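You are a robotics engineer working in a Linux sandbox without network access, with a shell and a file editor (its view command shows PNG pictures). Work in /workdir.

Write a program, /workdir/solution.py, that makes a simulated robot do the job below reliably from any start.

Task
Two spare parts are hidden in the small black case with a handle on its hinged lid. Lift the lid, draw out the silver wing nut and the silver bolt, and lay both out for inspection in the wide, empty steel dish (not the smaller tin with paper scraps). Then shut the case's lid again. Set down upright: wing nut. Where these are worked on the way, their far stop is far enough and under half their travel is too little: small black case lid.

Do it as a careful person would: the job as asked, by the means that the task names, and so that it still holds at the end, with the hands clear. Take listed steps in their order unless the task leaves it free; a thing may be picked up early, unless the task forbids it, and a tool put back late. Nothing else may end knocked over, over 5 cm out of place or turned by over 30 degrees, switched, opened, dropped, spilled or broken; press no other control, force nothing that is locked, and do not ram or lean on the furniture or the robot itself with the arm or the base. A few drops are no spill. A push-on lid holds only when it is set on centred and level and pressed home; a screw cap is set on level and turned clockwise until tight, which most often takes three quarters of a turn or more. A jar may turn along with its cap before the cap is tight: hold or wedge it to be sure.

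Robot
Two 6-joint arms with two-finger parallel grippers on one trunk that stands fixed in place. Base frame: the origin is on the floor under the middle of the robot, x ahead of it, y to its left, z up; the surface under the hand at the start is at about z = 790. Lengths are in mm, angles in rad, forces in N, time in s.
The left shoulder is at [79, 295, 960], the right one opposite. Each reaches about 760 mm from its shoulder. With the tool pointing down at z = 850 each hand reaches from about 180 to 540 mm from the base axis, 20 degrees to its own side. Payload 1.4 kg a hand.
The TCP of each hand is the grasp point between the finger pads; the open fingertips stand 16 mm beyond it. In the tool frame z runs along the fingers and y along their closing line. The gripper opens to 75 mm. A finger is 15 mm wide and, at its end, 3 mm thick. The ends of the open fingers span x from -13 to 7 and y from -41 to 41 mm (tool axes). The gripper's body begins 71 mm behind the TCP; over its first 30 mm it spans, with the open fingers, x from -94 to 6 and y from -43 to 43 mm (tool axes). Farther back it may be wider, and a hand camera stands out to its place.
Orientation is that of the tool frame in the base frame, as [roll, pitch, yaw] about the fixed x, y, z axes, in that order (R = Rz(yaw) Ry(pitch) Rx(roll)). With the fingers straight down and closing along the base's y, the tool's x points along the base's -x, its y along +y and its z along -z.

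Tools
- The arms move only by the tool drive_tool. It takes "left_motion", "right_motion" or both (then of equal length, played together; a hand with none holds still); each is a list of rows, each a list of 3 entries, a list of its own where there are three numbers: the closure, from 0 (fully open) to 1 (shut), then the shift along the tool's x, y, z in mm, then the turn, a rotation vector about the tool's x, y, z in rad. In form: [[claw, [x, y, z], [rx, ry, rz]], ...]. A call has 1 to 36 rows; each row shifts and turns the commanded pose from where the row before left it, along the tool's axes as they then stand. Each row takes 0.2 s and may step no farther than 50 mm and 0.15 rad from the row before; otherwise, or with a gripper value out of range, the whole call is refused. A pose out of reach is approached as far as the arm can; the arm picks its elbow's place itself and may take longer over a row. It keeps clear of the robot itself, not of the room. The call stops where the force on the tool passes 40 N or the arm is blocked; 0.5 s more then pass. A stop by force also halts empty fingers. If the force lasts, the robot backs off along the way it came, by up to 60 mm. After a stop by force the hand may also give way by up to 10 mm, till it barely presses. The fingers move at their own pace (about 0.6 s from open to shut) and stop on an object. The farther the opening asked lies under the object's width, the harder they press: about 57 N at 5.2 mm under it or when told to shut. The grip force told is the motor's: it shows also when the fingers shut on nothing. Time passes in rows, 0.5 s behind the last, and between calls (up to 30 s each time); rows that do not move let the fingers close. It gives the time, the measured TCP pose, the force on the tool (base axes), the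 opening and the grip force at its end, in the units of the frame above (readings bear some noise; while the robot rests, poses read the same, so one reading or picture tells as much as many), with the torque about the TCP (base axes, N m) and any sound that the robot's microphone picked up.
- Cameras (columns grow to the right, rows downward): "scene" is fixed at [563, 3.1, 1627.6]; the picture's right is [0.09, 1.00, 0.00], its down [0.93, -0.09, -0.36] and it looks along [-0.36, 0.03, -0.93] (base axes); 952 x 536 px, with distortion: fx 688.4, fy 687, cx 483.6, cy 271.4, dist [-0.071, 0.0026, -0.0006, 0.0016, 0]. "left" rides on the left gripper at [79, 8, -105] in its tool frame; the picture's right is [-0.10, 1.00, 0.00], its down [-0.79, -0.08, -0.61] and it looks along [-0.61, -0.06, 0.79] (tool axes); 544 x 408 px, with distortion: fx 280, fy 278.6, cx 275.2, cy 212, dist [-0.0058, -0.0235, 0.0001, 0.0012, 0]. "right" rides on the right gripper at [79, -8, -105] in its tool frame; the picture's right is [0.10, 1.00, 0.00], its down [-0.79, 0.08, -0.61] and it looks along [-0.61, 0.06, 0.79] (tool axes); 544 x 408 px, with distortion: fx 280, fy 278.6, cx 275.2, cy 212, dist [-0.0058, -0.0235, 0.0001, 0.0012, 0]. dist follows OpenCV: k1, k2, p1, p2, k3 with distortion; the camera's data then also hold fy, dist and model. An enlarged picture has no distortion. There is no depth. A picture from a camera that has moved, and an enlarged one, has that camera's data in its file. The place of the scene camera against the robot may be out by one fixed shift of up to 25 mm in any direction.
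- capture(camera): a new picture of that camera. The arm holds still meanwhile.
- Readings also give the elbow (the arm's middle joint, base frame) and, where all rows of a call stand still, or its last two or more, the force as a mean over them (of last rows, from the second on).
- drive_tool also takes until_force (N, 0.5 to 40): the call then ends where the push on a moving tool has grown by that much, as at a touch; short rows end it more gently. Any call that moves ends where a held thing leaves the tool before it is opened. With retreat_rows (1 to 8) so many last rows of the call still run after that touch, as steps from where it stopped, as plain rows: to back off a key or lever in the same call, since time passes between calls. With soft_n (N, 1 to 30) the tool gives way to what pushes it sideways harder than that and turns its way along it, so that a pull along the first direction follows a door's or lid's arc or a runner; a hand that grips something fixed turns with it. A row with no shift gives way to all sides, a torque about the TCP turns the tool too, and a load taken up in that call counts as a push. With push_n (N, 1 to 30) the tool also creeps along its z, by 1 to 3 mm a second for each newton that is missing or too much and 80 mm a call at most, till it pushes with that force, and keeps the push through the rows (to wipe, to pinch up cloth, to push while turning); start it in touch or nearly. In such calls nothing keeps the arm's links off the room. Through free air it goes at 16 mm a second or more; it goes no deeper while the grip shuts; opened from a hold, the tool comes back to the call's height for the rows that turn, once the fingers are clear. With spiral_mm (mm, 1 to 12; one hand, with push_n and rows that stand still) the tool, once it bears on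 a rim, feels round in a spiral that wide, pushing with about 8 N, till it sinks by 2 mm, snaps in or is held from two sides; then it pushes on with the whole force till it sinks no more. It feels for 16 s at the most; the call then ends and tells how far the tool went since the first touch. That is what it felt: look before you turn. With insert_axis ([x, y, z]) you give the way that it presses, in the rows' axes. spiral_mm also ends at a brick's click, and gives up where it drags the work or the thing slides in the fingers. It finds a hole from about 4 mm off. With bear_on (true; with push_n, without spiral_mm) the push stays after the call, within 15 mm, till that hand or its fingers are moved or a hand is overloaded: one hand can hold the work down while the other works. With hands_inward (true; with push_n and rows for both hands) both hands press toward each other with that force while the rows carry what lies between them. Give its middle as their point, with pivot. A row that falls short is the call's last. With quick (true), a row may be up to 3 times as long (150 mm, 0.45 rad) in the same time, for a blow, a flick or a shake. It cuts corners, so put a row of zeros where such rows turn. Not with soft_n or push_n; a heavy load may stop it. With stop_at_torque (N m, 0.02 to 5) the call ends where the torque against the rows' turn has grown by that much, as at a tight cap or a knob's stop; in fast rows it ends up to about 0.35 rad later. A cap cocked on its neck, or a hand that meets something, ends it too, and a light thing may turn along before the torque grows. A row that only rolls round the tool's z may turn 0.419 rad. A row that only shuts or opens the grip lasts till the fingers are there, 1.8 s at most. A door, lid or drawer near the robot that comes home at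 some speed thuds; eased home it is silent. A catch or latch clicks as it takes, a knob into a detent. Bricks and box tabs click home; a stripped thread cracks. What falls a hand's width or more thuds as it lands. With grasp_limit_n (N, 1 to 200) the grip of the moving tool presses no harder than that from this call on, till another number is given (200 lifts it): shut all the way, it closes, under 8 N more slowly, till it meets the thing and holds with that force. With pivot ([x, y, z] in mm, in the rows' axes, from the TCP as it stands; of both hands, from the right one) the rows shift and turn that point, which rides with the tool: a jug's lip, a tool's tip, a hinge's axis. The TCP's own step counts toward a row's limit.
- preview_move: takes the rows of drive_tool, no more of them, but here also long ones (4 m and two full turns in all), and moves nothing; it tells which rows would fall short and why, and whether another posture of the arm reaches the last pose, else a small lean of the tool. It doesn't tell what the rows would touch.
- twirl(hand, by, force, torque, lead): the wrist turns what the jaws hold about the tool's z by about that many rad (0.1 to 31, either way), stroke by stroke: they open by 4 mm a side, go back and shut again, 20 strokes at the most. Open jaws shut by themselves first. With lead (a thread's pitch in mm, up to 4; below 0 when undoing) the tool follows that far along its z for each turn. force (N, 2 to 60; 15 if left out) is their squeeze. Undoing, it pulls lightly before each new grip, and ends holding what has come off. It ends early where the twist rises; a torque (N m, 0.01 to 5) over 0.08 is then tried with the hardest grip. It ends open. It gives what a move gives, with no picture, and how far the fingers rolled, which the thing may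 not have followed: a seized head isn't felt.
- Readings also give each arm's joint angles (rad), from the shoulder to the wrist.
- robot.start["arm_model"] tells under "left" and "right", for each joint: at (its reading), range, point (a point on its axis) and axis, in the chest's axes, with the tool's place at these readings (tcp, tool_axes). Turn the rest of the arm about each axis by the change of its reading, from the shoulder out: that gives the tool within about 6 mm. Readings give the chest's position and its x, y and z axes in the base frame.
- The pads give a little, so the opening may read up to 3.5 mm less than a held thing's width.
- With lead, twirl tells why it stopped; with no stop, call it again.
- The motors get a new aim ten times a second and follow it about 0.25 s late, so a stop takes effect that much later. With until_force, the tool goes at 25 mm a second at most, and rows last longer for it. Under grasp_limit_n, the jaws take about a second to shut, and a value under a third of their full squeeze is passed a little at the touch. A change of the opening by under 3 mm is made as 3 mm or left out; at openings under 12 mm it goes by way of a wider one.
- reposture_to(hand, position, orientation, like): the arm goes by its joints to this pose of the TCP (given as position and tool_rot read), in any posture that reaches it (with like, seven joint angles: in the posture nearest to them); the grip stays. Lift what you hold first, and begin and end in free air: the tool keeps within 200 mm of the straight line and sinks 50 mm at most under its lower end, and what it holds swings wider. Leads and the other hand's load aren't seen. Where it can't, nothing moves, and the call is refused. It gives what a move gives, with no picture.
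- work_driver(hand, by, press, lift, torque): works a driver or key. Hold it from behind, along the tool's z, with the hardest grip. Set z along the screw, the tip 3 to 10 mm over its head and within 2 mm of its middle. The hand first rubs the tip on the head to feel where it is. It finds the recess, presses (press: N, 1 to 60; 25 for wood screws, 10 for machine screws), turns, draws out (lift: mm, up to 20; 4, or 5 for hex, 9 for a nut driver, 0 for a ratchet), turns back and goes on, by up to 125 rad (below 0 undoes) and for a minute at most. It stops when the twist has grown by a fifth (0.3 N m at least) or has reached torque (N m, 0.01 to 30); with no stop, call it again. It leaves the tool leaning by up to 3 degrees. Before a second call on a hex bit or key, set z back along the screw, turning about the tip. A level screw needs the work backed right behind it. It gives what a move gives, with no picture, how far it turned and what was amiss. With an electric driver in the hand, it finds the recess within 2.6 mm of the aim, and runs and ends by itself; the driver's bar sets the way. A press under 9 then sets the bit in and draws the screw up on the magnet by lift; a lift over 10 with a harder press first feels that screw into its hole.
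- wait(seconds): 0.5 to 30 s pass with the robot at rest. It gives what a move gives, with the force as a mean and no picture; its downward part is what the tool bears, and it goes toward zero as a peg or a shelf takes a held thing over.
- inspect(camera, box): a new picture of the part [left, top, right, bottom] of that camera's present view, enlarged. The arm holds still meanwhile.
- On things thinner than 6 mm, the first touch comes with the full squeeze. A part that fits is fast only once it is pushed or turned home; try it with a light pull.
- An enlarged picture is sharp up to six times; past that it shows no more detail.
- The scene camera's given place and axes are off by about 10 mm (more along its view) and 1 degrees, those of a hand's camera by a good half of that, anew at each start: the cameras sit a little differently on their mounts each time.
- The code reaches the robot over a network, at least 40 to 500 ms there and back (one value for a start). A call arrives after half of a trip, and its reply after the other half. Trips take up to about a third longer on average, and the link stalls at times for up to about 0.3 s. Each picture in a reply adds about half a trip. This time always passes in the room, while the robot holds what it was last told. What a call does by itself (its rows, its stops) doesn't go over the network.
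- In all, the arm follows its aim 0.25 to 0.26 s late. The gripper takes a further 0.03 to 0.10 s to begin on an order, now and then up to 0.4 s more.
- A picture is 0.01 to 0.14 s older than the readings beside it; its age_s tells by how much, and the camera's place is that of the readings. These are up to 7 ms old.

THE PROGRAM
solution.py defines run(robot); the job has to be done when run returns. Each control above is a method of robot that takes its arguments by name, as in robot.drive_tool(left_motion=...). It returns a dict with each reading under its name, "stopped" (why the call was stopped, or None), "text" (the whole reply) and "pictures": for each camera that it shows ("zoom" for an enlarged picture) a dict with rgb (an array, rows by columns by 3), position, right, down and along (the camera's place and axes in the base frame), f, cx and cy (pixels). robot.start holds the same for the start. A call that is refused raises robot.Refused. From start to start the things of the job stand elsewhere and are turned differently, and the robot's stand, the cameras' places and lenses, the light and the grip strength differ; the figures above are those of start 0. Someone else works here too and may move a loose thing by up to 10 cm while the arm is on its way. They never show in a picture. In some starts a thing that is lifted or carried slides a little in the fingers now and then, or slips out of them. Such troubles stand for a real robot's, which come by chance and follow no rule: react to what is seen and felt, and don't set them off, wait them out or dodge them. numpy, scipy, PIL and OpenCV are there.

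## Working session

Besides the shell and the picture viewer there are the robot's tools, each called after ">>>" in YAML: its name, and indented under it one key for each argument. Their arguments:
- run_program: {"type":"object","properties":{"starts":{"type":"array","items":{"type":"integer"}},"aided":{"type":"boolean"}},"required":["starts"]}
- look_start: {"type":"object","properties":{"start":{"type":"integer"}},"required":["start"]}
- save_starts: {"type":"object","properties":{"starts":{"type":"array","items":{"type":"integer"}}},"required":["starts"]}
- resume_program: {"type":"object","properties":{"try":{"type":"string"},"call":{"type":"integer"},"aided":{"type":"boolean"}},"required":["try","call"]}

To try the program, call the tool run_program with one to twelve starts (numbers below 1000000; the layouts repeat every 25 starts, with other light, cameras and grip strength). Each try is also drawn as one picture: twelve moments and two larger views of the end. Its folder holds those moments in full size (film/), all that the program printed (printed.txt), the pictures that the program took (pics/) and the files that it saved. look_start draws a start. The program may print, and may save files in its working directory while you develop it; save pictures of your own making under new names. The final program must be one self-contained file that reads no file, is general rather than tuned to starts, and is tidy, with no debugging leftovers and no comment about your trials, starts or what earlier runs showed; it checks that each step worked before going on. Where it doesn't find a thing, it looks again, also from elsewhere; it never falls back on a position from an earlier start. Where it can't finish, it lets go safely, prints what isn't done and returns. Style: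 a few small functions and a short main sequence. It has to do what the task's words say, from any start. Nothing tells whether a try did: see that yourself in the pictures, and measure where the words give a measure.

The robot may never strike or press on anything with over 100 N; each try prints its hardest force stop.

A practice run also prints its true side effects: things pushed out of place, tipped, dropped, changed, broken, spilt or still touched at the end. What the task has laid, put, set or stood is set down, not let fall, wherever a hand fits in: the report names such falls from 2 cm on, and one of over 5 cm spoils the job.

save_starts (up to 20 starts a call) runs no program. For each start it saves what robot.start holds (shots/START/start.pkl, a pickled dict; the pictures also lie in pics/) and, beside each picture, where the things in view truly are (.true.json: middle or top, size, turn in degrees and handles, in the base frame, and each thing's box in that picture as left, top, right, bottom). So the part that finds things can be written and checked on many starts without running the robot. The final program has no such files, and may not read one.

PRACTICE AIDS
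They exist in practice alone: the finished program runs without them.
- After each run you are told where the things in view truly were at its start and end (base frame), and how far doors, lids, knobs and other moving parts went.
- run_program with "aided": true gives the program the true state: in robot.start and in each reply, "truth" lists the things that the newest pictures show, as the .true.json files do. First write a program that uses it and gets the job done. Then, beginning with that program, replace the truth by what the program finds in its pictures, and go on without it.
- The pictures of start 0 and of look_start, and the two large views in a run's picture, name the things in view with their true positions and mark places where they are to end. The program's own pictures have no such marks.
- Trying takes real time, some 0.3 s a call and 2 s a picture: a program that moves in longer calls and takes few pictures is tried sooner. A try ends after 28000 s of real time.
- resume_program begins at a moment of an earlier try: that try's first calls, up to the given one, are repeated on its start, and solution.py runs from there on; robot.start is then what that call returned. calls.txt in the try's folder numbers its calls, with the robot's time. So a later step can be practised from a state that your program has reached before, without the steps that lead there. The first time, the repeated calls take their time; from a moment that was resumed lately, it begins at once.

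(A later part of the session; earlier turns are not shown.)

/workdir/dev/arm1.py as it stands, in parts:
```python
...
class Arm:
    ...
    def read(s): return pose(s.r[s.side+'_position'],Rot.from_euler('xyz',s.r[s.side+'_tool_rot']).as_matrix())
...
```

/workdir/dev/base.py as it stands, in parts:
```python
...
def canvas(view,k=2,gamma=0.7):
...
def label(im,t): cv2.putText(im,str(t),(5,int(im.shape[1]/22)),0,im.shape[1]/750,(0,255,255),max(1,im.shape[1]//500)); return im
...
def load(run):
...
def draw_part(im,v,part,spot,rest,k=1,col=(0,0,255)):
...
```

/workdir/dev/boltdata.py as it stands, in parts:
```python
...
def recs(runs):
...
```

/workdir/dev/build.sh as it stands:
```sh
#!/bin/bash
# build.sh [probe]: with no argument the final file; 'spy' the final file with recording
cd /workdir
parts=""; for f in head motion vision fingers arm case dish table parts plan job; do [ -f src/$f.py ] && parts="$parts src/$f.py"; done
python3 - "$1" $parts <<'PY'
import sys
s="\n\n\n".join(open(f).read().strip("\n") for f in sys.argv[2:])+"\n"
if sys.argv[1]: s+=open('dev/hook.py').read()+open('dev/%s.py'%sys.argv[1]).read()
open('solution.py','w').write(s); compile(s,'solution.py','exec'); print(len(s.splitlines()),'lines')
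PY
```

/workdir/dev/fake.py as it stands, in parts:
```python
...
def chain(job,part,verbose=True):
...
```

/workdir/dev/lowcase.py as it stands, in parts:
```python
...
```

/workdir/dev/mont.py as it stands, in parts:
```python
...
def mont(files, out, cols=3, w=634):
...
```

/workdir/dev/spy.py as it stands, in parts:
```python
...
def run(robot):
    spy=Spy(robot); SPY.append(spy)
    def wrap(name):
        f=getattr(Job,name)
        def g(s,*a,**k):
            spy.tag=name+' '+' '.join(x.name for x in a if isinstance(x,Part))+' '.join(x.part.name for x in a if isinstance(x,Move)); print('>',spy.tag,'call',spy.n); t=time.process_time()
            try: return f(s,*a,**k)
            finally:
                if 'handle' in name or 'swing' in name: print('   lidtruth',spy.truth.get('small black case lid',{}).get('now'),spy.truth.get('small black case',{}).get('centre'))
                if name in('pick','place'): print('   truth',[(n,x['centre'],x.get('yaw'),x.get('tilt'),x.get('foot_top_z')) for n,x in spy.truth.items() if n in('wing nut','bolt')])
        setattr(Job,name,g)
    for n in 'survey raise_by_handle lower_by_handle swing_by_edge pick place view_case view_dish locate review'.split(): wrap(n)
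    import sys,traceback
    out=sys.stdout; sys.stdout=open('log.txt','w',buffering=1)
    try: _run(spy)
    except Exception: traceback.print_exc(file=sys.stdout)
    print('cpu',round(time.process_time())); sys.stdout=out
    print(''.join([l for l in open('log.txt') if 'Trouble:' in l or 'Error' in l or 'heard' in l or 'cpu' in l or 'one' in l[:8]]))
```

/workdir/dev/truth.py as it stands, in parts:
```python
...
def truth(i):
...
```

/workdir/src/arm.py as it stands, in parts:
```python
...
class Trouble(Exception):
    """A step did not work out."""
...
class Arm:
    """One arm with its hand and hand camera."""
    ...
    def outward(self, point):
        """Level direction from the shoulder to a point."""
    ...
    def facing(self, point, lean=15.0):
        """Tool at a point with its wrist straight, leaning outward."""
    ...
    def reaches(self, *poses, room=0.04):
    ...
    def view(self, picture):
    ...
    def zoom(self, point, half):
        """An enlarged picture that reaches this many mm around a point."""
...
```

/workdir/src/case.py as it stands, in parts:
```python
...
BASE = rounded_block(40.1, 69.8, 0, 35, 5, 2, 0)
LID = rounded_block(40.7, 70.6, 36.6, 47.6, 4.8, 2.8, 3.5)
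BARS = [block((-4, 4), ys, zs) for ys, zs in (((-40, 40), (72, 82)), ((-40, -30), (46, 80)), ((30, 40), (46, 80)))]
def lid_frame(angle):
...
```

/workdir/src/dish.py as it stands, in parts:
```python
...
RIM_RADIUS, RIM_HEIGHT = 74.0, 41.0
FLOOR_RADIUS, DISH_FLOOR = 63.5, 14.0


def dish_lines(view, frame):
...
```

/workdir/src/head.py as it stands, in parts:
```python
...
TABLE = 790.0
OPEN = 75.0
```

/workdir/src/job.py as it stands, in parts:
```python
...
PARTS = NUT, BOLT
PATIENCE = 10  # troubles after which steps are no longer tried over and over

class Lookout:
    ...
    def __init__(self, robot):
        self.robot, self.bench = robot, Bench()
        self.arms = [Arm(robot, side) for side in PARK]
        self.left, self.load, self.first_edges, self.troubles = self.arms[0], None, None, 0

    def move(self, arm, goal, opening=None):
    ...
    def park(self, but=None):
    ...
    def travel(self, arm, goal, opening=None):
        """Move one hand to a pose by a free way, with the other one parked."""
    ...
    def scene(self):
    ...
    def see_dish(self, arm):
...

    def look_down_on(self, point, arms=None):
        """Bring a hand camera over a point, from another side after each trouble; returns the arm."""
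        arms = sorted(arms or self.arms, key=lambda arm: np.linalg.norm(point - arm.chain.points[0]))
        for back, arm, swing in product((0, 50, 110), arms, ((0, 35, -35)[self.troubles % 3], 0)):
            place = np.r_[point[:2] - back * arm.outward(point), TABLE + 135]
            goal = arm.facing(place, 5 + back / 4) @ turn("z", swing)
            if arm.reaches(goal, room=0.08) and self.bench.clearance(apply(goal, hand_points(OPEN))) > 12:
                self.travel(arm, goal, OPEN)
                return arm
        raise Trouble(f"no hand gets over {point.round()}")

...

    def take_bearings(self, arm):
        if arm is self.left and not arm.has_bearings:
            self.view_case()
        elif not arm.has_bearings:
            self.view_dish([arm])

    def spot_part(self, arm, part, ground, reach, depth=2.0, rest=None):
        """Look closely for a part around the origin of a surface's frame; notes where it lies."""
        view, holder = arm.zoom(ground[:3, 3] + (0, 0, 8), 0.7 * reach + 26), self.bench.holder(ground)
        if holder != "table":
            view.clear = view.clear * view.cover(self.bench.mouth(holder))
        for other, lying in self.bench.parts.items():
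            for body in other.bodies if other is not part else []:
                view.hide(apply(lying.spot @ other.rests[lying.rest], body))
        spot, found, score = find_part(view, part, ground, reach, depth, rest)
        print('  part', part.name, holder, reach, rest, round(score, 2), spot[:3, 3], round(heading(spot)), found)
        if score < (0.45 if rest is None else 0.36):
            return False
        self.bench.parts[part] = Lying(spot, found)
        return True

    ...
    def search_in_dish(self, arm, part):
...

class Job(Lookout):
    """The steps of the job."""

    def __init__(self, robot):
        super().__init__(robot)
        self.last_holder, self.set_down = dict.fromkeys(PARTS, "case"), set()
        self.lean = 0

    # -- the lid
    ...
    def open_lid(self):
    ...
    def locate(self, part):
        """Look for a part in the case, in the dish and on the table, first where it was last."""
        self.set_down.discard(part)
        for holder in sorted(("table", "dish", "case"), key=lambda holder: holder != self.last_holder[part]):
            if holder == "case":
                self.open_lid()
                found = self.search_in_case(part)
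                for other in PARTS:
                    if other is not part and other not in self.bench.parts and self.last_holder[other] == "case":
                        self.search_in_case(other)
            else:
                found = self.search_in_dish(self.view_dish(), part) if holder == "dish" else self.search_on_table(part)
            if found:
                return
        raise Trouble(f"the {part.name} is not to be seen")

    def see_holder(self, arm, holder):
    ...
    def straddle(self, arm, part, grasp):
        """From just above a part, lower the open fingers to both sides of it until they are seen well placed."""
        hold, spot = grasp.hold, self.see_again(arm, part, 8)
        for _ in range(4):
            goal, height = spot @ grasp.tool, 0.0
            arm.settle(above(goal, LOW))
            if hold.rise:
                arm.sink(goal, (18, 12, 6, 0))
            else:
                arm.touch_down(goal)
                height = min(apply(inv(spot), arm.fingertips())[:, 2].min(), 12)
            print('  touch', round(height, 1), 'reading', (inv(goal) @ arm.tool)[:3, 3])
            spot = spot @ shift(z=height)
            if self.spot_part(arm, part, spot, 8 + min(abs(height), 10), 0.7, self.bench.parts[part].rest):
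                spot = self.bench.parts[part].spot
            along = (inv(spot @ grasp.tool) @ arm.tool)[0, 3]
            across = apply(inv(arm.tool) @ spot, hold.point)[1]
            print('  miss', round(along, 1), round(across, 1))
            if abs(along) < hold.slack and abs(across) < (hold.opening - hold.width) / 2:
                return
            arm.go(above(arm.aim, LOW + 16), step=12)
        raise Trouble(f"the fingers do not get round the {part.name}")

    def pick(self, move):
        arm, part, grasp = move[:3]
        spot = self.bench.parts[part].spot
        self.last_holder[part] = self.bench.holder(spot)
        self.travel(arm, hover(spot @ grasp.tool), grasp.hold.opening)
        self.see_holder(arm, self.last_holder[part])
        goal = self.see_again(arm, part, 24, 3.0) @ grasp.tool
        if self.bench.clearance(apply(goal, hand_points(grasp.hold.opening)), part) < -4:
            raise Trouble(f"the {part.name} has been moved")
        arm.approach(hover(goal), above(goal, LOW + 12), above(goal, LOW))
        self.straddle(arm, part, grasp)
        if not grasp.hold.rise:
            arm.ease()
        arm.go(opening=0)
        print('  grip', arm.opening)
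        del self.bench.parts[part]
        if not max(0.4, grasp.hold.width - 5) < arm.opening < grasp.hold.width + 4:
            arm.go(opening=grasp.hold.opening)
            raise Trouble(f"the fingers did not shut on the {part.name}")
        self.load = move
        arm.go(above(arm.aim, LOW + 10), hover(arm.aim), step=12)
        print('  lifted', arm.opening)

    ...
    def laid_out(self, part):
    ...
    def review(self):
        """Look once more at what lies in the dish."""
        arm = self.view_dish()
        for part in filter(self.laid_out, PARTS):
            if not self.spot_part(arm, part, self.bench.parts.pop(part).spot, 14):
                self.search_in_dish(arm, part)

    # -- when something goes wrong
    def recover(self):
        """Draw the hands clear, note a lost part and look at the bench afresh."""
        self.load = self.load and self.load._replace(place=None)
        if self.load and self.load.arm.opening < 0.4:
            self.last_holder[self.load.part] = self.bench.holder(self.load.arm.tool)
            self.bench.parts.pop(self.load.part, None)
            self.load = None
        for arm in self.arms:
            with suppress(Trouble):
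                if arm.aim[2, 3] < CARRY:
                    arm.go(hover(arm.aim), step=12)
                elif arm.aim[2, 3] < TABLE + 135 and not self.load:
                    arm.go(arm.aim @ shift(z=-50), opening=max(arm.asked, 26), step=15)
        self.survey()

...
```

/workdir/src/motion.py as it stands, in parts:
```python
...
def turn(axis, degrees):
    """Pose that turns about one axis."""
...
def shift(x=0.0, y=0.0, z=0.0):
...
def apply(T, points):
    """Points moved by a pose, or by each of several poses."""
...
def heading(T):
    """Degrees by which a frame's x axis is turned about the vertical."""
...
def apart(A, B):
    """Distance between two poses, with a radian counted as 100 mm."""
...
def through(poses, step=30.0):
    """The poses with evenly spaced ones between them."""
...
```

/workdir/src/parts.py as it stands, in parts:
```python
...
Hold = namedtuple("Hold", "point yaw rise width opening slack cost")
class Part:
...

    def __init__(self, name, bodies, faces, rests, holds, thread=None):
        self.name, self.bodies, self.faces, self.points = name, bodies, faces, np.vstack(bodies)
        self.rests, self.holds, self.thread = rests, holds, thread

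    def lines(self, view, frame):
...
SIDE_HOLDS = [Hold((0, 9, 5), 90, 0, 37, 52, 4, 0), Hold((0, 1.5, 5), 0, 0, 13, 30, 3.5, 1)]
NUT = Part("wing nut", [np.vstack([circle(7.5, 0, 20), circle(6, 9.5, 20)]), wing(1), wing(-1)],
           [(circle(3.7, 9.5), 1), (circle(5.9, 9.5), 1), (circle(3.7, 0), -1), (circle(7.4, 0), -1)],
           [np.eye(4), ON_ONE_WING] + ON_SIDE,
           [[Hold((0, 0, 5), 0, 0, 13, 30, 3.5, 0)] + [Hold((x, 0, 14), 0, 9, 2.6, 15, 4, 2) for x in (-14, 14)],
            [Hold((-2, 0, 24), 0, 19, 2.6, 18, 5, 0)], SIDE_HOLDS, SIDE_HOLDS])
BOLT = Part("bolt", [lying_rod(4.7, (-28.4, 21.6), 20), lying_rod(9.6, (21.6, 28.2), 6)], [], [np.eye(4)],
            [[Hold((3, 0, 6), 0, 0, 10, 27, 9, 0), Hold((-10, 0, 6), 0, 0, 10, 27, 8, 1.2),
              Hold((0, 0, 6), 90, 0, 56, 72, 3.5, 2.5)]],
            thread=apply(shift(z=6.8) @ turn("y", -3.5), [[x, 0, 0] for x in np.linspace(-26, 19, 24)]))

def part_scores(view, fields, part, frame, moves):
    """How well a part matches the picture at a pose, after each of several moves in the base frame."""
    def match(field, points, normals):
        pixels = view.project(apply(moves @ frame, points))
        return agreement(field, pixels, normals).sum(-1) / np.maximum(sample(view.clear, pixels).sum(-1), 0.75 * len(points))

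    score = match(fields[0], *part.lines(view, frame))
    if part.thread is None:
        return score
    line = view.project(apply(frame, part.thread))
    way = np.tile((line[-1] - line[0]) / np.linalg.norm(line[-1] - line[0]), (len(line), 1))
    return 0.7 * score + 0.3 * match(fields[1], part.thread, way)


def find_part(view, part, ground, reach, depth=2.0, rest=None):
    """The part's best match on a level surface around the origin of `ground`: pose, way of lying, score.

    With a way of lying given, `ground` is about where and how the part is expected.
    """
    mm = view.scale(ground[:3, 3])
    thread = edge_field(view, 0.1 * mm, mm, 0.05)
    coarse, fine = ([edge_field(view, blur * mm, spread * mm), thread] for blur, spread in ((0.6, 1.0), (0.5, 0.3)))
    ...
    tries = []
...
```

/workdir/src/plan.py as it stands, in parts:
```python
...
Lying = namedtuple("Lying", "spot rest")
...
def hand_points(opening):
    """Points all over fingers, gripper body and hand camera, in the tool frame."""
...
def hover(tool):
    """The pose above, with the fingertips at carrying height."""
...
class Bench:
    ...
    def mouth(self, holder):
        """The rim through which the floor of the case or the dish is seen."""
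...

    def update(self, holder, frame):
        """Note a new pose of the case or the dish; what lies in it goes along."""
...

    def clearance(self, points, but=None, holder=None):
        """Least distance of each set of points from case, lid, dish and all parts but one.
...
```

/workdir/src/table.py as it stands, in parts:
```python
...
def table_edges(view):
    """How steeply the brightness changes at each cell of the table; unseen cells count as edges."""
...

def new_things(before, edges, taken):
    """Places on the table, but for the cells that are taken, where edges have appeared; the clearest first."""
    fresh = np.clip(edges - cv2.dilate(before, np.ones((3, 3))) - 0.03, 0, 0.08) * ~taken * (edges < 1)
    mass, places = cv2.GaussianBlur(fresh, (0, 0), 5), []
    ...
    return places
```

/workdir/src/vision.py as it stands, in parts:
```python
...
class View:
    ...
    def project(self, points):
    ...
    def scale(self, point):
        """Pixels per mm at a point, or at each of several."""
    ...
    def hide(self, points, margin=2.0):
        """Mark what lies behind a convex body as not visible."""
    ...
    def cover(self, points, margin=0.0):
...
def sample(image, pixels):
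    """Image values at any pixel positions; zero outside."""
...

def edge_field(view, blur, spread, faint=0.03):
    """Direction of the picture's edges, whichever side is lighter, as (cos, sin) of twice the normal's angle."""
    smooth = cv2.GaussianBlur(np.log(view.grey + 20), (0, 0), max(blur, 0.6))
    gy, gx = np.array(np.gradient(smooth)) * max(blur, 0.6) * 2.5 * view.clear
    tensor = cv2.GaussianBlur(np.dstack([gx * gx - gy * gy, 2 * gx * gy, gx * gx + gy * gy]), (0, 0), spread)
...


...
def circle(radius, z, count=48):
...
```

View /workdir/dev/m.png

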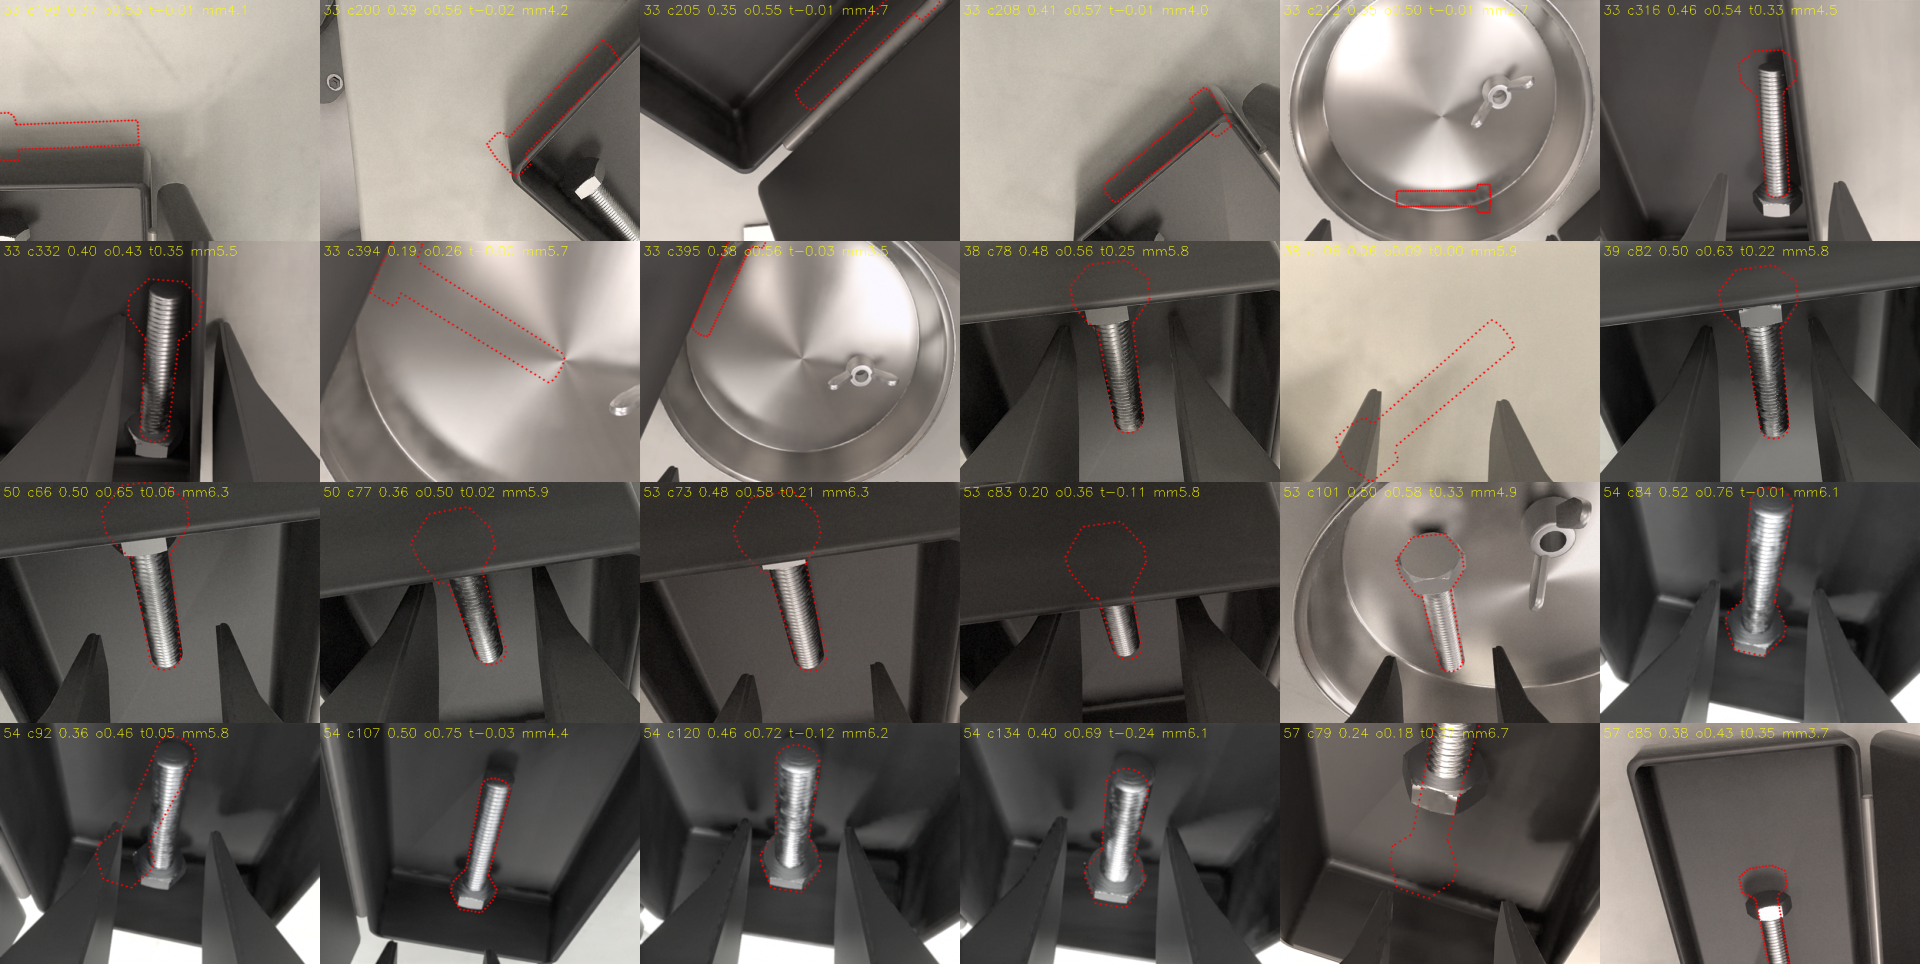

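```bash
cd /workdir/dev; cat > thr.py <<'E'
from boltdata import *
FALSE={('33',198),('33',200),('33',205),('33',208),('33',212),('33',394),('33',395),('38',106)}
SKIP={('33',316),('33',332),('54',92),('57',79),('57',85)}
def variants(v,spot):
    mm=v.scale(spot[:3,3]); L=np.log(v.grey+20); out=[]
    line=v.project(apply(spot,BOLT.thread)); n=(line[-1]-line[0])/np.linalg.norm(line[-1]-line[0]); ok=sample(v.clear,line)>.99
    for hp,spread,faint,wgt in ((None,1,.05,1),(.35,1,.03,1),(.2,1,.015,1),(None,1.5,.05,.15),(.35,1.5,.03,.3),(.35,1.5,.015,.3),(.2,1.5,.01,.3)):
        s=cv2.GaussianBlur(L,(0,0),.6)
        if hp: s=s-cv2.GaussianBlur(s,(0,0),max(hp*mm,.8))
        gy,gx=np.array(np.gradient(s))*1.5*v.clear
        a=cv2.GaussianBlur((gx*n[0]+gy*n[1])**2,(0,0),spread*mm); b=cv2.GaussianBlur((gx*n[1]-gy*n[0])**2,(0,0),spread*mm)
        A,B=sample(a.astype(np.float32),line),sample(b.astype(np.float32),line)
        if wgt==1: out.append(((A-B)/(A+B+4*faint**2))[ok].mean())
        else:
            fl=np.median(a[v.clear>.5]); out.append(((A-wgt*B-fl)/(A+wgt*B+fl+4*faint**2))[ok].mean())
    return out
T=[];F=[]
for run,r,s,v in recs(sys.argv[1:]):
    k=(run[9:],r['call'])
    if r['part']!='bolt' or k in SKIP: continue
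    (F if k in FALSE else T).append(variants(v,r['out'][0]))
T=np.array(T);F=np.array(F)
for q in (0,3,10,25,50,90): print(q,np.percentile(T,q,axis=0))
print('false',F.max(0),F.mean(0))
E
python3 thr.py $(cd ../runs; ls -d 028_*)
```

```text
0 [-0.23  0.22  0.34  0.12  0.29  0.51  0.55]
3 [-0.03  0.4   0.43  0.25  0.45  0.65  0.63]
10 [0.12 0.45 0.51 0.4  0.56 0.73 0.7 ]
25 [0.23 0.53 0.56 0.5  0.64 0.78 0.76]
50 [0.34 0.65 0.66 0.59 0.72 0.84 0.82]
90 [0.56 0.76 0.81 0.75 0.82 0.9  0.9 ]
false [0.   0.   0.   0.03 0.05 0.14 0.13] [-0.01 -0.   -0.    0.01  0.01  0.03  0.03]
```

```bash
cd /workdir; python3 - <<'E'
p='src/vision.py'; s=open(p).read()
s=s.replace('''def edge_field(view, blur, spread, faint=0.03):
    """Direction of the picture's edges, whichever side is lighter, as (cos, sin) of twice the normal's angle."""
    smooth = cv2.GaussianBlur(np.log(view.grey + 20), (0, 0), max(blur, 0.6))
''','''def edge_field(view, blur, spread, faint=0.03, detail=None):
    """Direction of the picture's edges, whichever side is lighter, as (cos, sin) of twice the normal's angle.

    With `detail`, only what is finer than that many pixels counts.
    """
    smooth = cv2.GaussianBlur(np.log(view.grey + 20), (0, 0), max(blur, 0.6))
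    if detail:
        smooth -= cv2.GaussianBlur(smooth, (0, 0), max(detail, 0.8))
''')
open(p,'w').write(s)
p='src/parts.py'; s=open(p).read()
s=s.replace("thread = edge_field(view, 0.1 * mm, mm, 0.05)","thread = edge_field(view, 0, mm, 0.02, detail=0.25 * mm)")
s=s.replace("return 0.7 * score + 0.3 * match","return 0.62 * score + 0.38 * match")
open(p,'w').write(s)
E
cd dev; cat > refind.py <<'E'
from boltdata import *
ims=[]; sc=[]
for run,r,s,v in recs(sys.argv[3:]):
    if r['part']!='bolt': continue
    spot,rest,score=find_part(v,BOLT,r['ground'],r['reach'],r['depth'],r['rest']); d=apart(spot,r['out'][0]); sc.append(score)
    if score<float(sys.argv[1]) or d>8: ims.append(label(draw_part(draw_part(canvas(v,1,.8),v,BOLT,r['out'][0],0,col=(255,0,0)),v,BOLT,spot,0),f"{run[9:]} c{r['call']} {r['out'][2]:.2f}>{score:.2f} r{r['reach']:.0f} {r['rest']}"))
print(np.sort(sc).round(2)); pickle.dump(ims,open(sys.argv[2],'wb'))
E
export OMP_NUM_THREADS=1 OPENBLAS_NUM_THREADS=1; python3 refind.py 0.5 /tmp/a.pkl 028_start33 028_start38 028_start39 028_start50 & python3 refind.py 0.5 /tmp/b.pkl 028_start53 028_start54 028_start56 028_start57 028_start58 028_start7; wait; python3 -c "
from base import *
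ims=pickle.load(open('/tmp/a.pkl','rb'))+pickle.load(open('/tmp/b.pkl','rb')); mont(ims[:24],'m.png',6,320); print(len(ims))"
```

```text
[0.28 0.39 0.46 0.49 0.5  0.54 0.54 0.59 0.59 0.6  0.6  0.6  0.61 0.62 0.63 0.63 0.63 0.64 0.64 0.65 0.65 0.65 0.66 0.66 0.66 0.66 0.67 0.67 0.67 0.67 0.67 0.68 0.68
 0.68 0.7  0.7  0.72 0.73 0.73 0.73 0.73 0.73 0.73 0.73 0.74 0.74 0.75 0.75 0.75 0.76 0.78 0.78 0.8  0.8  0.81]
[0.05 0.17 0.32 0.32 0.33 0.34 0.35 0.36 0.47 0.53 0.54 0.59 0.59 0.61 0.61 0.62 0.62 0.64 0.64 0.64 0.65 0.66 0.67 0.67 0.68 0.68 0.68 0.69 0.69 0.69 0.69 0.69 0.7
 0.71 0.71 0.71 0.72 0.72 0.72 0.73 0.73 0.75 0.75 0.77 0.77 0.77 0.77 0.77 0.78 0.78 0.78 0.78 0.79 0.79 0.79 0.8  0.8  0.8  0.81 0.81]
18
```

View /workdir/dev/m.png

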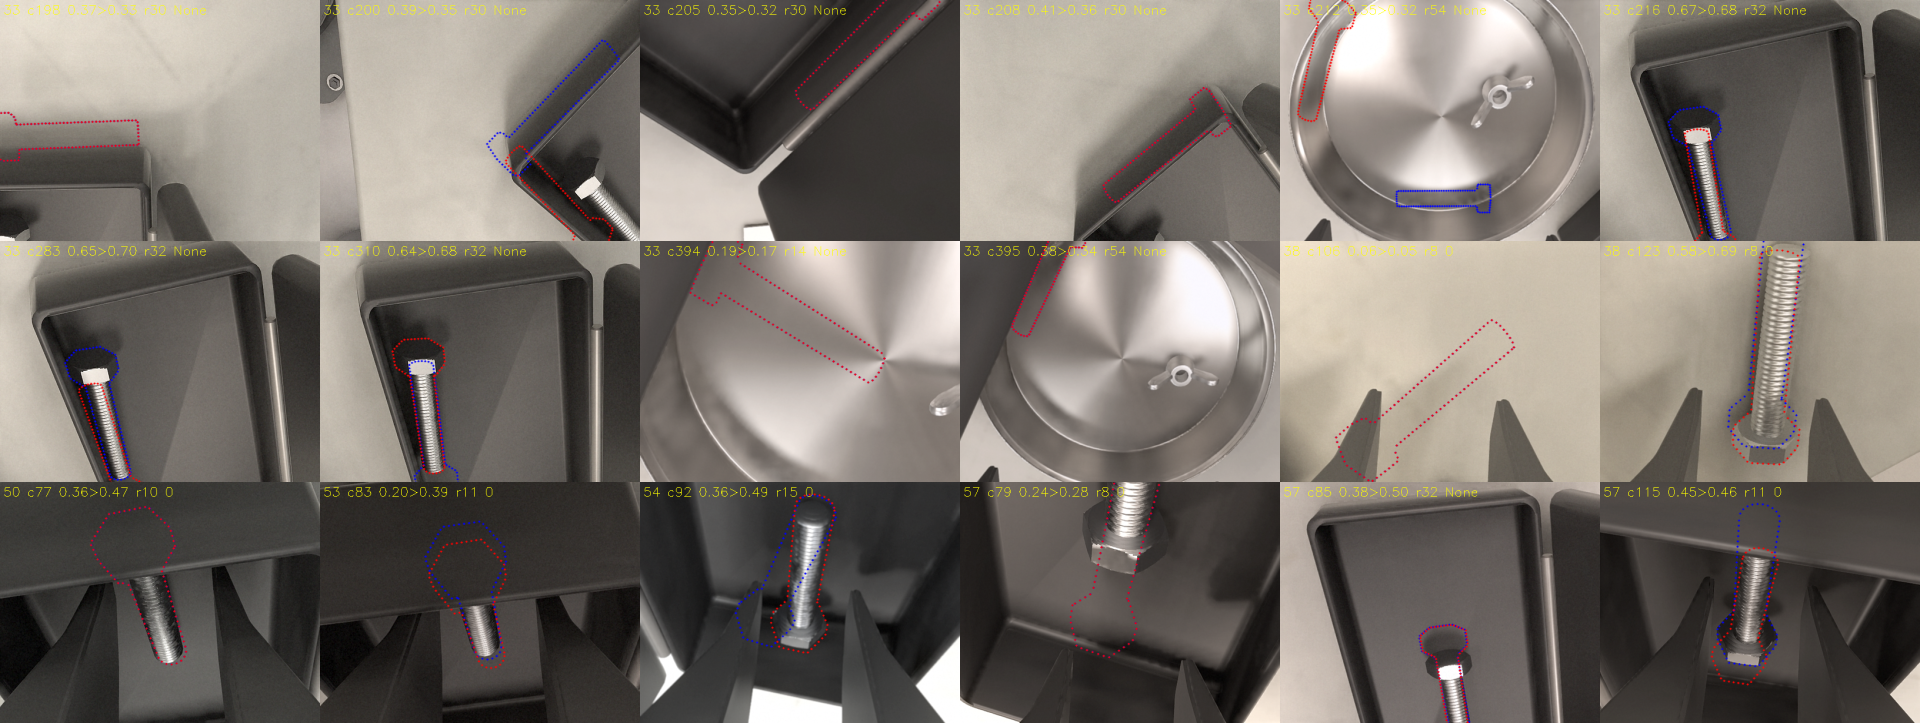

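```bash
cd /workdir/dev; cat > nutneg.py <<'E'
from boltdata import *
ims=[]; sc=[]; pos=[]
for run,r,s,v in recs(sys.argv[2:]):
    if r['part']!='bolt': pos.append(r['out'][2]); continue
    if r['reach']<14: continue
    spot,rest,score=find_part(v,NUT,r['ground'],max(r['reach'],30),2.0,None); sc.append(score)
    ims.append((score,label(draw_part(canvas(v,1,.8),v,NUT,spot,rest),f"{run[9:]} c{r['call']} {score:.2f} {rest}")))
print('neg',np.sort(sc).round(2)); print('pos',np.sort(pos).round(2)); pickle.dump(ims,open(sys.argv[1],'wb'))
E
export OMP_NUM_THREADS=1 OPENBLAS_NUM_THREADS=1; python3 nutneg.py /tmp/a.pkl 028_start33 028_start38 028_start39 028_start50 & python3 nutneg.py /tmp/b.pkl 028_start53 028_start54 028_start56 028_start57 028_start58 028_start7; wait; python3 -c "
from base import *
ims=pickle.load(open('/tmp/a.pkl','rb'))+pickle.load(open('/tmp/b.pkl','rb')); ims.sort(key=lambda t:-t[0]); mont([i for _,i in ims[:18]],'m.png',6,320); print(len(ims))"
```

```text
neg [0.32 0.35 0.35 0.36 0.37 0.41 0.41 0.41 0.42 0.43 0.44 0.44 0.45 0.45 0.46 0.47 0.49 0.49 0.49 0.5  0.5  0.5  0.5  0.51 0.51 0.51 0.51 0.51 0.52 0.52 0.53 0.53 0.53
 0.55 0.56 0.57]
pos [0.41 0.5  0.53 0.63 0.65 0.66 0.66 0.67 0.68 0.68 0.68 0.68 0.68 0.71 0.71 0.73 0.73 0.73 0.73 0.74 0.74 0.74 0.75 0.77 0.78 0.78 0.79 0.8  0.81 0.81 0.82 0.82 0.83
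 0.83 0.84 0.85 0.85 0.85 0.86 0.86]
neg [0.31 0.32 0.32 0.38 0.38 0.38 0.39 0.39 0.4  0.41 0.41 0.42 0.42 0.43 0.43 0.44 0.45 0.45 0.45 0.47 0.47 0.48 0.49 0.5  0.5  0.5  0.51 0.52 0.52 0.52 0.54 0.54 0.55
 0.56 0.56 0.58 0.63]
pos [0.63 0.64 0.64 0.68 0.69 0.7  0.71 0.72 0.72 0.73 0.73 0.74 0.76 0.77 0.81 0.82 0.82 0.82 0.82 0.83 0.83 0.84 0.85 0.85 0.86]
73
```

View /workdir/dev/m.png

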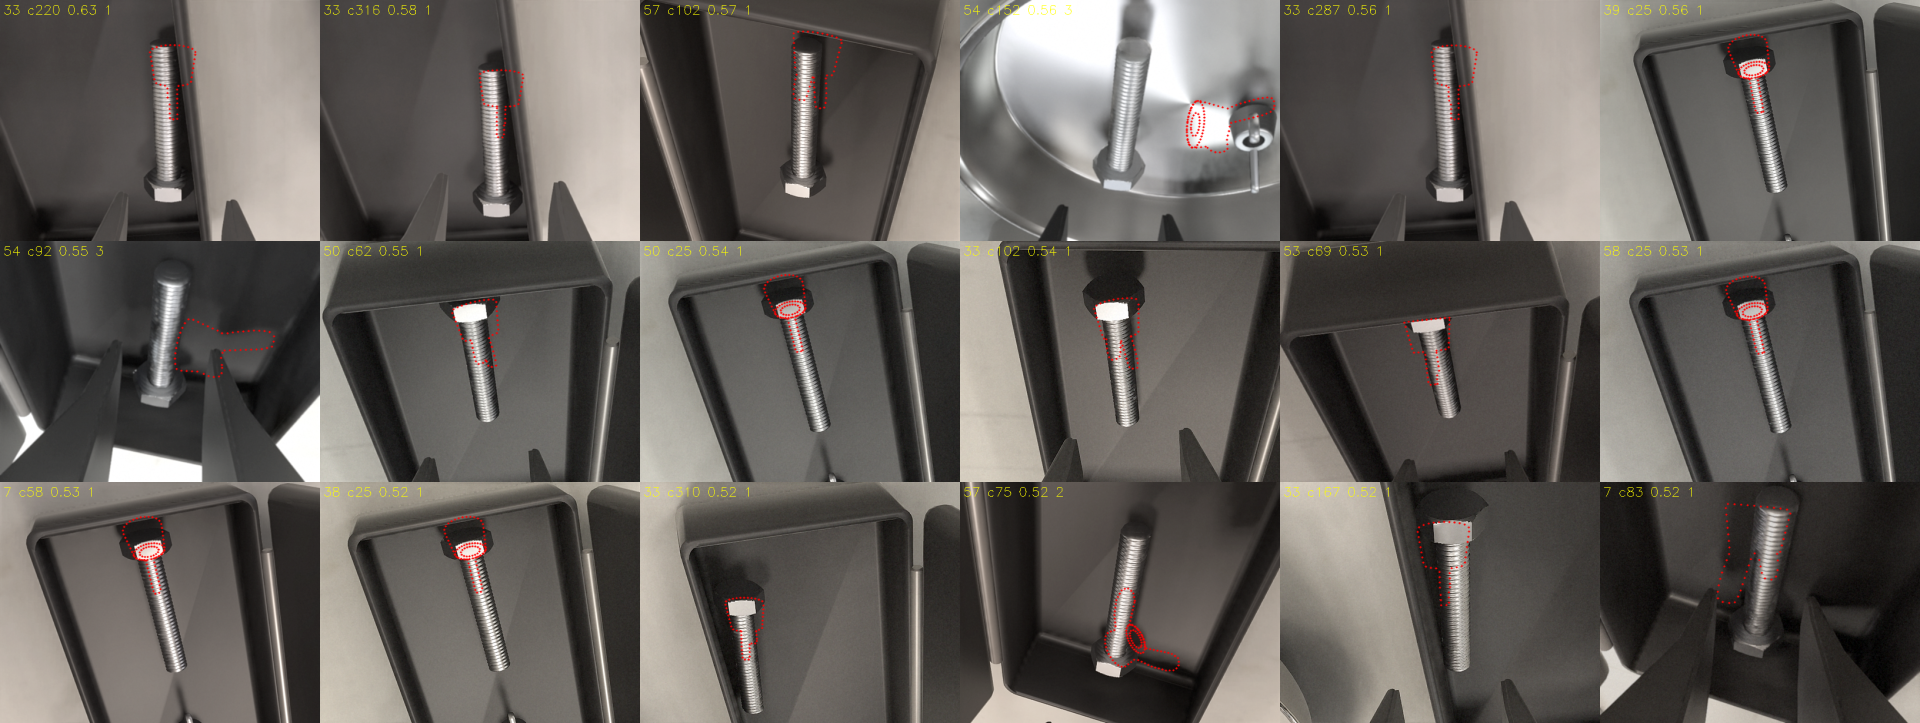

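```bash
cd /workdir; python3 - <<'E'
p='src/job.py'; s=open(p).read()
a=s.index("    def spot_part(self"); b=s.index("class Job(Lookout)")
s=s[:a]+'''    def match(self, arm, part, ground, reach, depth=2.0, rest=None):
        """Look closely for a part around the origin of a surface's frame; returns a score and how it lies."""
        view, holder = arm.zoom(ground[:3, 3] + (0, 0, 8), 0.7 * reach + part.radius + 7), self.bench.holder(ground)
        if holder != "table":
            view.clear = view.clear * view.cover(self.bench.mouth(holder))
        for body in self.bench.bodies(but=part, holders=holder == "table"):
            view.hide(body)
        spot, found, score = find_part(view, part, ground, reach, depth, rest)
        print('  part', part.name, holder, round(reach), rest, round(score, 2), spot[:3, 3], round(heading(spot)), found)
        return score, Lying(spot, found)

    def see_again(self, arm, part, reach, depth=2.0):
        spot, rest = self.bench.parts.pop(part)
        self.last_place[part] = spot
        score, lying = self.match(arm, part, spot, reach, depth, rest)
        if score < FAINT:
            raise Trouble(f"the {part.name} is not where it was")
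        self.bench.parts[part] = lying
        return lying.spot

    def search(self, arm, part, grounds, reach, depth=2.0):
        """Look for a part around these places and once more at the best match; tells whether it is there."""
        self.bench.parts.pop(part, None)
        score, lying = max((self.match(arm, part, ground, reach, depth) for ground in grounds), key=lambda m: m[0])
        if reach > 20 and score > FAINT:
            score, lying = self.match(arm, part, lying.spot, 14, depth)
        if score > part.clear_match:
            self.bench.parts[part], self.last_place[part] = lying, lying.spot
        return part in self.bench.parts

    def last_holder(self, part):
        return self.bench.holder(self.last_place.get(part, self.bench.case))

    def search_holder(self, arm, holder, part=None):
        """Look in the case or the dish for a part and for what was last there; first for the plainer bolt."""
        floor = self.bench.floor(holder)
        grounds, reach = ([floor @ shift(y=y) for y in (-30, 30)], 32) if holder == "case" else ([floor], 54)
        wanted = [each for each in (BOLT, NUT) if each is part or self.last_holder(each) == holder]
        for each in wanted:
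            self.bench.parts.pop(each, None)
        for each in wanted:
            if not (self.load and each is self.load.part):
                self.search(arm, each, grounds, reach)

    def search_table(self, part):
        """Look for a part where the table has changed, then all round the place where it was last."""
        self.park()
        view, last = self.scene(), self.last_place.get(part, self.bench.case)
        for body in self.bench.bodies():
            view.hide(body, 6)
        around = [shift(*last[:2, 3] + way, TABLE) for way in sorted(product((0, -80, 80), repeat=2), key=np.linalg.norm)]
        for place in new_things(self.first_edges, table_edges(view)) + around:
            print('  table place', place[:3, 3])
            arm = min(self.arms, key=lambda arm: np.linalg.norm(place[:3, 3] - arm.chain.points[0]))
            goal = self.bench.holder(place) == "table" and self.looking_down([arm], place[:3, 3])
            if goal:
                self.take_bearings(arm)
                self.travel(*goal, OPEN)
                if self.search(arm, part, [place], 42, 3.0):
                    return


'''+s[b:]
a=s.index("    def look_down_on("); b=s.index("    def take_bearings")
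s=s[:a]+'''    def looking_down(self, arms, point):
        """An arm and a pose that bring a hand camera over a point, from another side after each trouble."""
        arms = sorted(arms, key=lambda arm: np.linalg.norm(point - arm.chain.points[0]))
        for back, arm, swing in product((0, 50, 110), arms, ((0, 35, -35)[self.troubles % 3], 0)):
            place = np.r_[point[:2] - back * arm.outward(point), TABLE + 135]
            goal = arm.facing(place, 5 + back / 4) @ turn("z", swing)
            if arm.reaches(goal, room=0.08) and self.bench.clearance(apply(goal, hand_points(OPEN))) > 12:
                return arm, goal
        return None

    def view_dish(self, arms=None):
        goal = self.looking_down(arms or self.arms, self.bench.dish[:3, 3])
        if not goal:
            raise Trouble("no hand gets over the dish")
        self.travel(*goal, OPEN)
        self.see_dish(goal[0])
        return goal[0]

'''+s[b:]
s=s.replace("self.left, self.load, self.first_edges, self.troubles = self.arms[0], None, None, 0","self.left, self.load, self.first_edges, self.troubles = self.arms[0], None, None, 0\n        self.last_place = {}")
s=s.replace('''        self.last_holder, self.set_down = dict.fromkeys(PARTS, "case"), set()
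        self.lean = 0''','''        self.set_down, self.lean = set(), 0''')
s=s.replace("PATIENCE = 10 ","FAINT = 0.38  # the least score of a part that is seen where it was expected\nPATIENCE = 10 ")
a=s.index("        for holder in sorted((\"table\""); b=s.index("        raise Trouble(f\"the {part.name} is not to be seen\")")
s=s[:a]+'''        for holder in sorted(("table", "dish", "case"), key=lambda holder: holder != self.last_holder(part)):
            if holder == "case":
                self.open_lid()
                self.search_holder(self.left, holder, part)
            elif holder == "dish":
                self.search_holder(self.view_dish(), holder, part)
            else:
                self.search_table(part)
            if part in self.bench.parts:
                return
'''+s[b:]
s=s.replace('''            if self.spot_part(arm, part, spot, 8 + min(abs(height), 10), 0.7, self.bench.parts[part].rest):
                spot = self.bench.parts[part].spot
''','''            score, lying = self.match(arm, part, spot, 8 + min(abs(height), 10), 0.7, self.bench.parts[part].rest)
            if score > FAINT:
                spot, self.bench.parts[part] = lying.spot, lying
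''')
s=s.replace('''        self.last_holder[part] = self.bench.holder(spot)
        self.travel(arm, hover(spot @ grasp.tool), grasp.hold.opening)
        self.see_holder(arm, self.last_holder[part])
''','''        holder = self.bench.holder(spot)
        self.travel(arm, hover(spot @ grasp.tool), grasp.hold.opening)
        self.see_holder(arm, holder)
''')
s=s.replace("hand_points(grasp.hold.opening)), part) < -4:","hand_points(grasp.hold.opening)), part, holder) < -4:")
s=s.replace("if not max(0.4, grasp.hold.width - 5) < arm.opening < grasp.hold.width + 4:","if not max(0.4, grasp.hold.width - 4) < arm.opening < grasp.hold.width + 0.6:")
s=s.replace('''            for other in PARTS:
                if other is not part and self.laid_out(other):
                    self.search_in_dish(arm, other)
''','''            self.search_holder(arm, "dish")
''')
s=s.replace('''        self.last_holder[part] = self.bench.holder(spot)
        if not self.spot_part(arm, part, spot, 18, 3.0):''','''        self.last_place[part] = spot
        if not self.search(arm, part, [spot], 18, 3.0):''')
s=s.replace('''            if not self.spot_part(arm, part, self.bench.parts.pop(part).spot, 14):
                self.search_in_dish(arm, part)
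''','''            if not self.search(arm, part, [self.bench.parts[part].spot], 14):
                self.search_holder(arm, "dish")
''')
s=s.replace("self.last_holder[self.load.part] = self.bench.holder(self.load.arm.tool)","self.last_place[self.load.part] = self.load.arm.tool")
open(p,'w').write(s)

p='src/plan.py'; s=open(p).read()
s=s.replace('''    def update(self, holder, frame):''','''    def bodies(self, but=None, holders=True):
        """Convex bodies of all parts but one and, if asked for, of case and dish."""
        bodies = [apply(spot @ part.rests[rest], body) for part, (spot, rest) in self.parts.items()
                  for body in part.bodies if part is not but]
        if holders:
            bodies += [apply(self.case @ lid_frame(self.lid), body) for body in [LID] + BARS]
            bodies += [apply(self.case, BASE), apply(self.dish, DISH)]
        return bodies

    def update(self, holder, frame):''')
open(p,'w').write(s)
p='src/dish.py'; s=open(p).read()
s=s.replace("FLOOR_RADIUS, DISH_FLOOR = 63.5, 14.0\n","FLOOR_RADIUS, DISH_FLOOR = 63.5, 14.0\nDISH = np.vstack([circle(RIM_RADIUS, RIM_HEIGHT), circle(FLOOR_RADIUS, 0)])\n")
open(p,'w').write(s)
p='src/table.py'; s=open(p).read()
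s=s.replace('''def new_things(before, edges, taken):
    """Places on the table, but for the cells that are taken, where edges have appeared; the clearest first."""''','''def new_things(before, edges):
    """Places on the table where edges have appeared, the clearest first."""''').replace(" * ~taken * (edges < 1)"," * (edges < 1)")
open(p,'w').write(s)
p='src/parts.py'; s=open(p).read()
s=s.replace("def __init__(self, name, bodies, faces, rests, holds, thread=None):","def __init__(self, name, bodies, faces, rests, holds, clear_match, thread=None):")
s=s.replace("        self.rests, self.holds, self.thread = rests, holds, thread\n","        self.rests, self.holds, self.clear_match, self.thread = rests, holds, clear_match, thread\n        self.radius = np.abs(self.points[:, 0]).max()\n")
s=s.replace("SIDE_HOLDS, SIDE_HOLDS])","SIDE_HOLDS, SIDE_HOLDS], clear_match=0.53)")
s=s.replace("Hold((0, 0, 6), 90, 0, 56, 72, 3.5, 2.5)]],\n","Hold((0, 0, 6), 90, 0, 57, 72, 3.5, 2.5)]], clear_match=0.45,\n")
open(p,'w').write(s)

p='dev/build.sh'; s=open(p).read()
s=s.replace("open('dev/%s.py'%sys.argv[1]).read()","''.join(open('dev/%s.py'%n).read() for n in sys.argv[1].split(','))")
open(p,'w').write(s)
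E
cat > dev/drop.py <<'E'
# practice harness: lets each part fall once on its way
import os
START=int(os.getcwd().split('start')[-1].split('/')[0]) if 'start' in os.getcwd() else int(time.time())
RNG=np.random.default_rng(START); JOB=[]
DROPS={p:[RNG.choice(['lift','travel'],p=[.35,.65]),RNG.uniform(.15,1)] for p in PARTS}
_init=Job.__init__
def _i(s,r): _init(s,r); JOB.append(s); print('DROPS',START,[(p.name,d) for p,d in DROPS.items()])
Job.__init__=_i
_go2=Arm.go
def _g2(s,*poses,**k):
    import sys
    L=JOB and JOB[0].load; caller=sys._getframe(1).f_code.co_name
    if L and L.arm is s and L.part in DROPS and caller=={'lift':'pick','travel':'move'}[DROPS[L.part][0]]:
        kind,f=DROPS.pop(L.part); path=through([s.aim,*poses],5); f=f if kind=='travel' else .4+.6*f
        _go2(s,*path[:max(2,int(f*len(path)))][1::3],**k); _go2(s,opening=s.opening+9); _go2(s,opening=0)
        print('DROPPED',L.part.name,kind,round(f,2),s.tool[:3,3]); raise Trouble('dropped')
    _go2(s,*poses,**k)
Arm.go=_g2
_loc=Job.locate
def _l(s,part):
    try: _loc(s,part)
    finally:
        x=s.robot.truth.get(part.name,{}); c=s.robot.truth.get('small black case',{}); y=s.bench.parts.get(part)
        print('LOCATED',part.name,y and (s.bench.holder(y.spot),(y.spot-s.bench.case)[:3,3],round(heading(y.spot)),y.rest),'truth',np.subtract(x.get('centre',0),c.get('centre',0)),x.get('yaw'),x.get('tilt'))
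Job.locate=_l
E
grep -n "spot_part\|search_in\|last_holder\[" src/*.py; sed -i "s/or 'one' in l\[:8\]/or 'one' in l[:8] or l[:4] in ('DROP','LOCA')/" dev/spy.py; dev/build.sh spy,drop
```

```text
1606 lines
```

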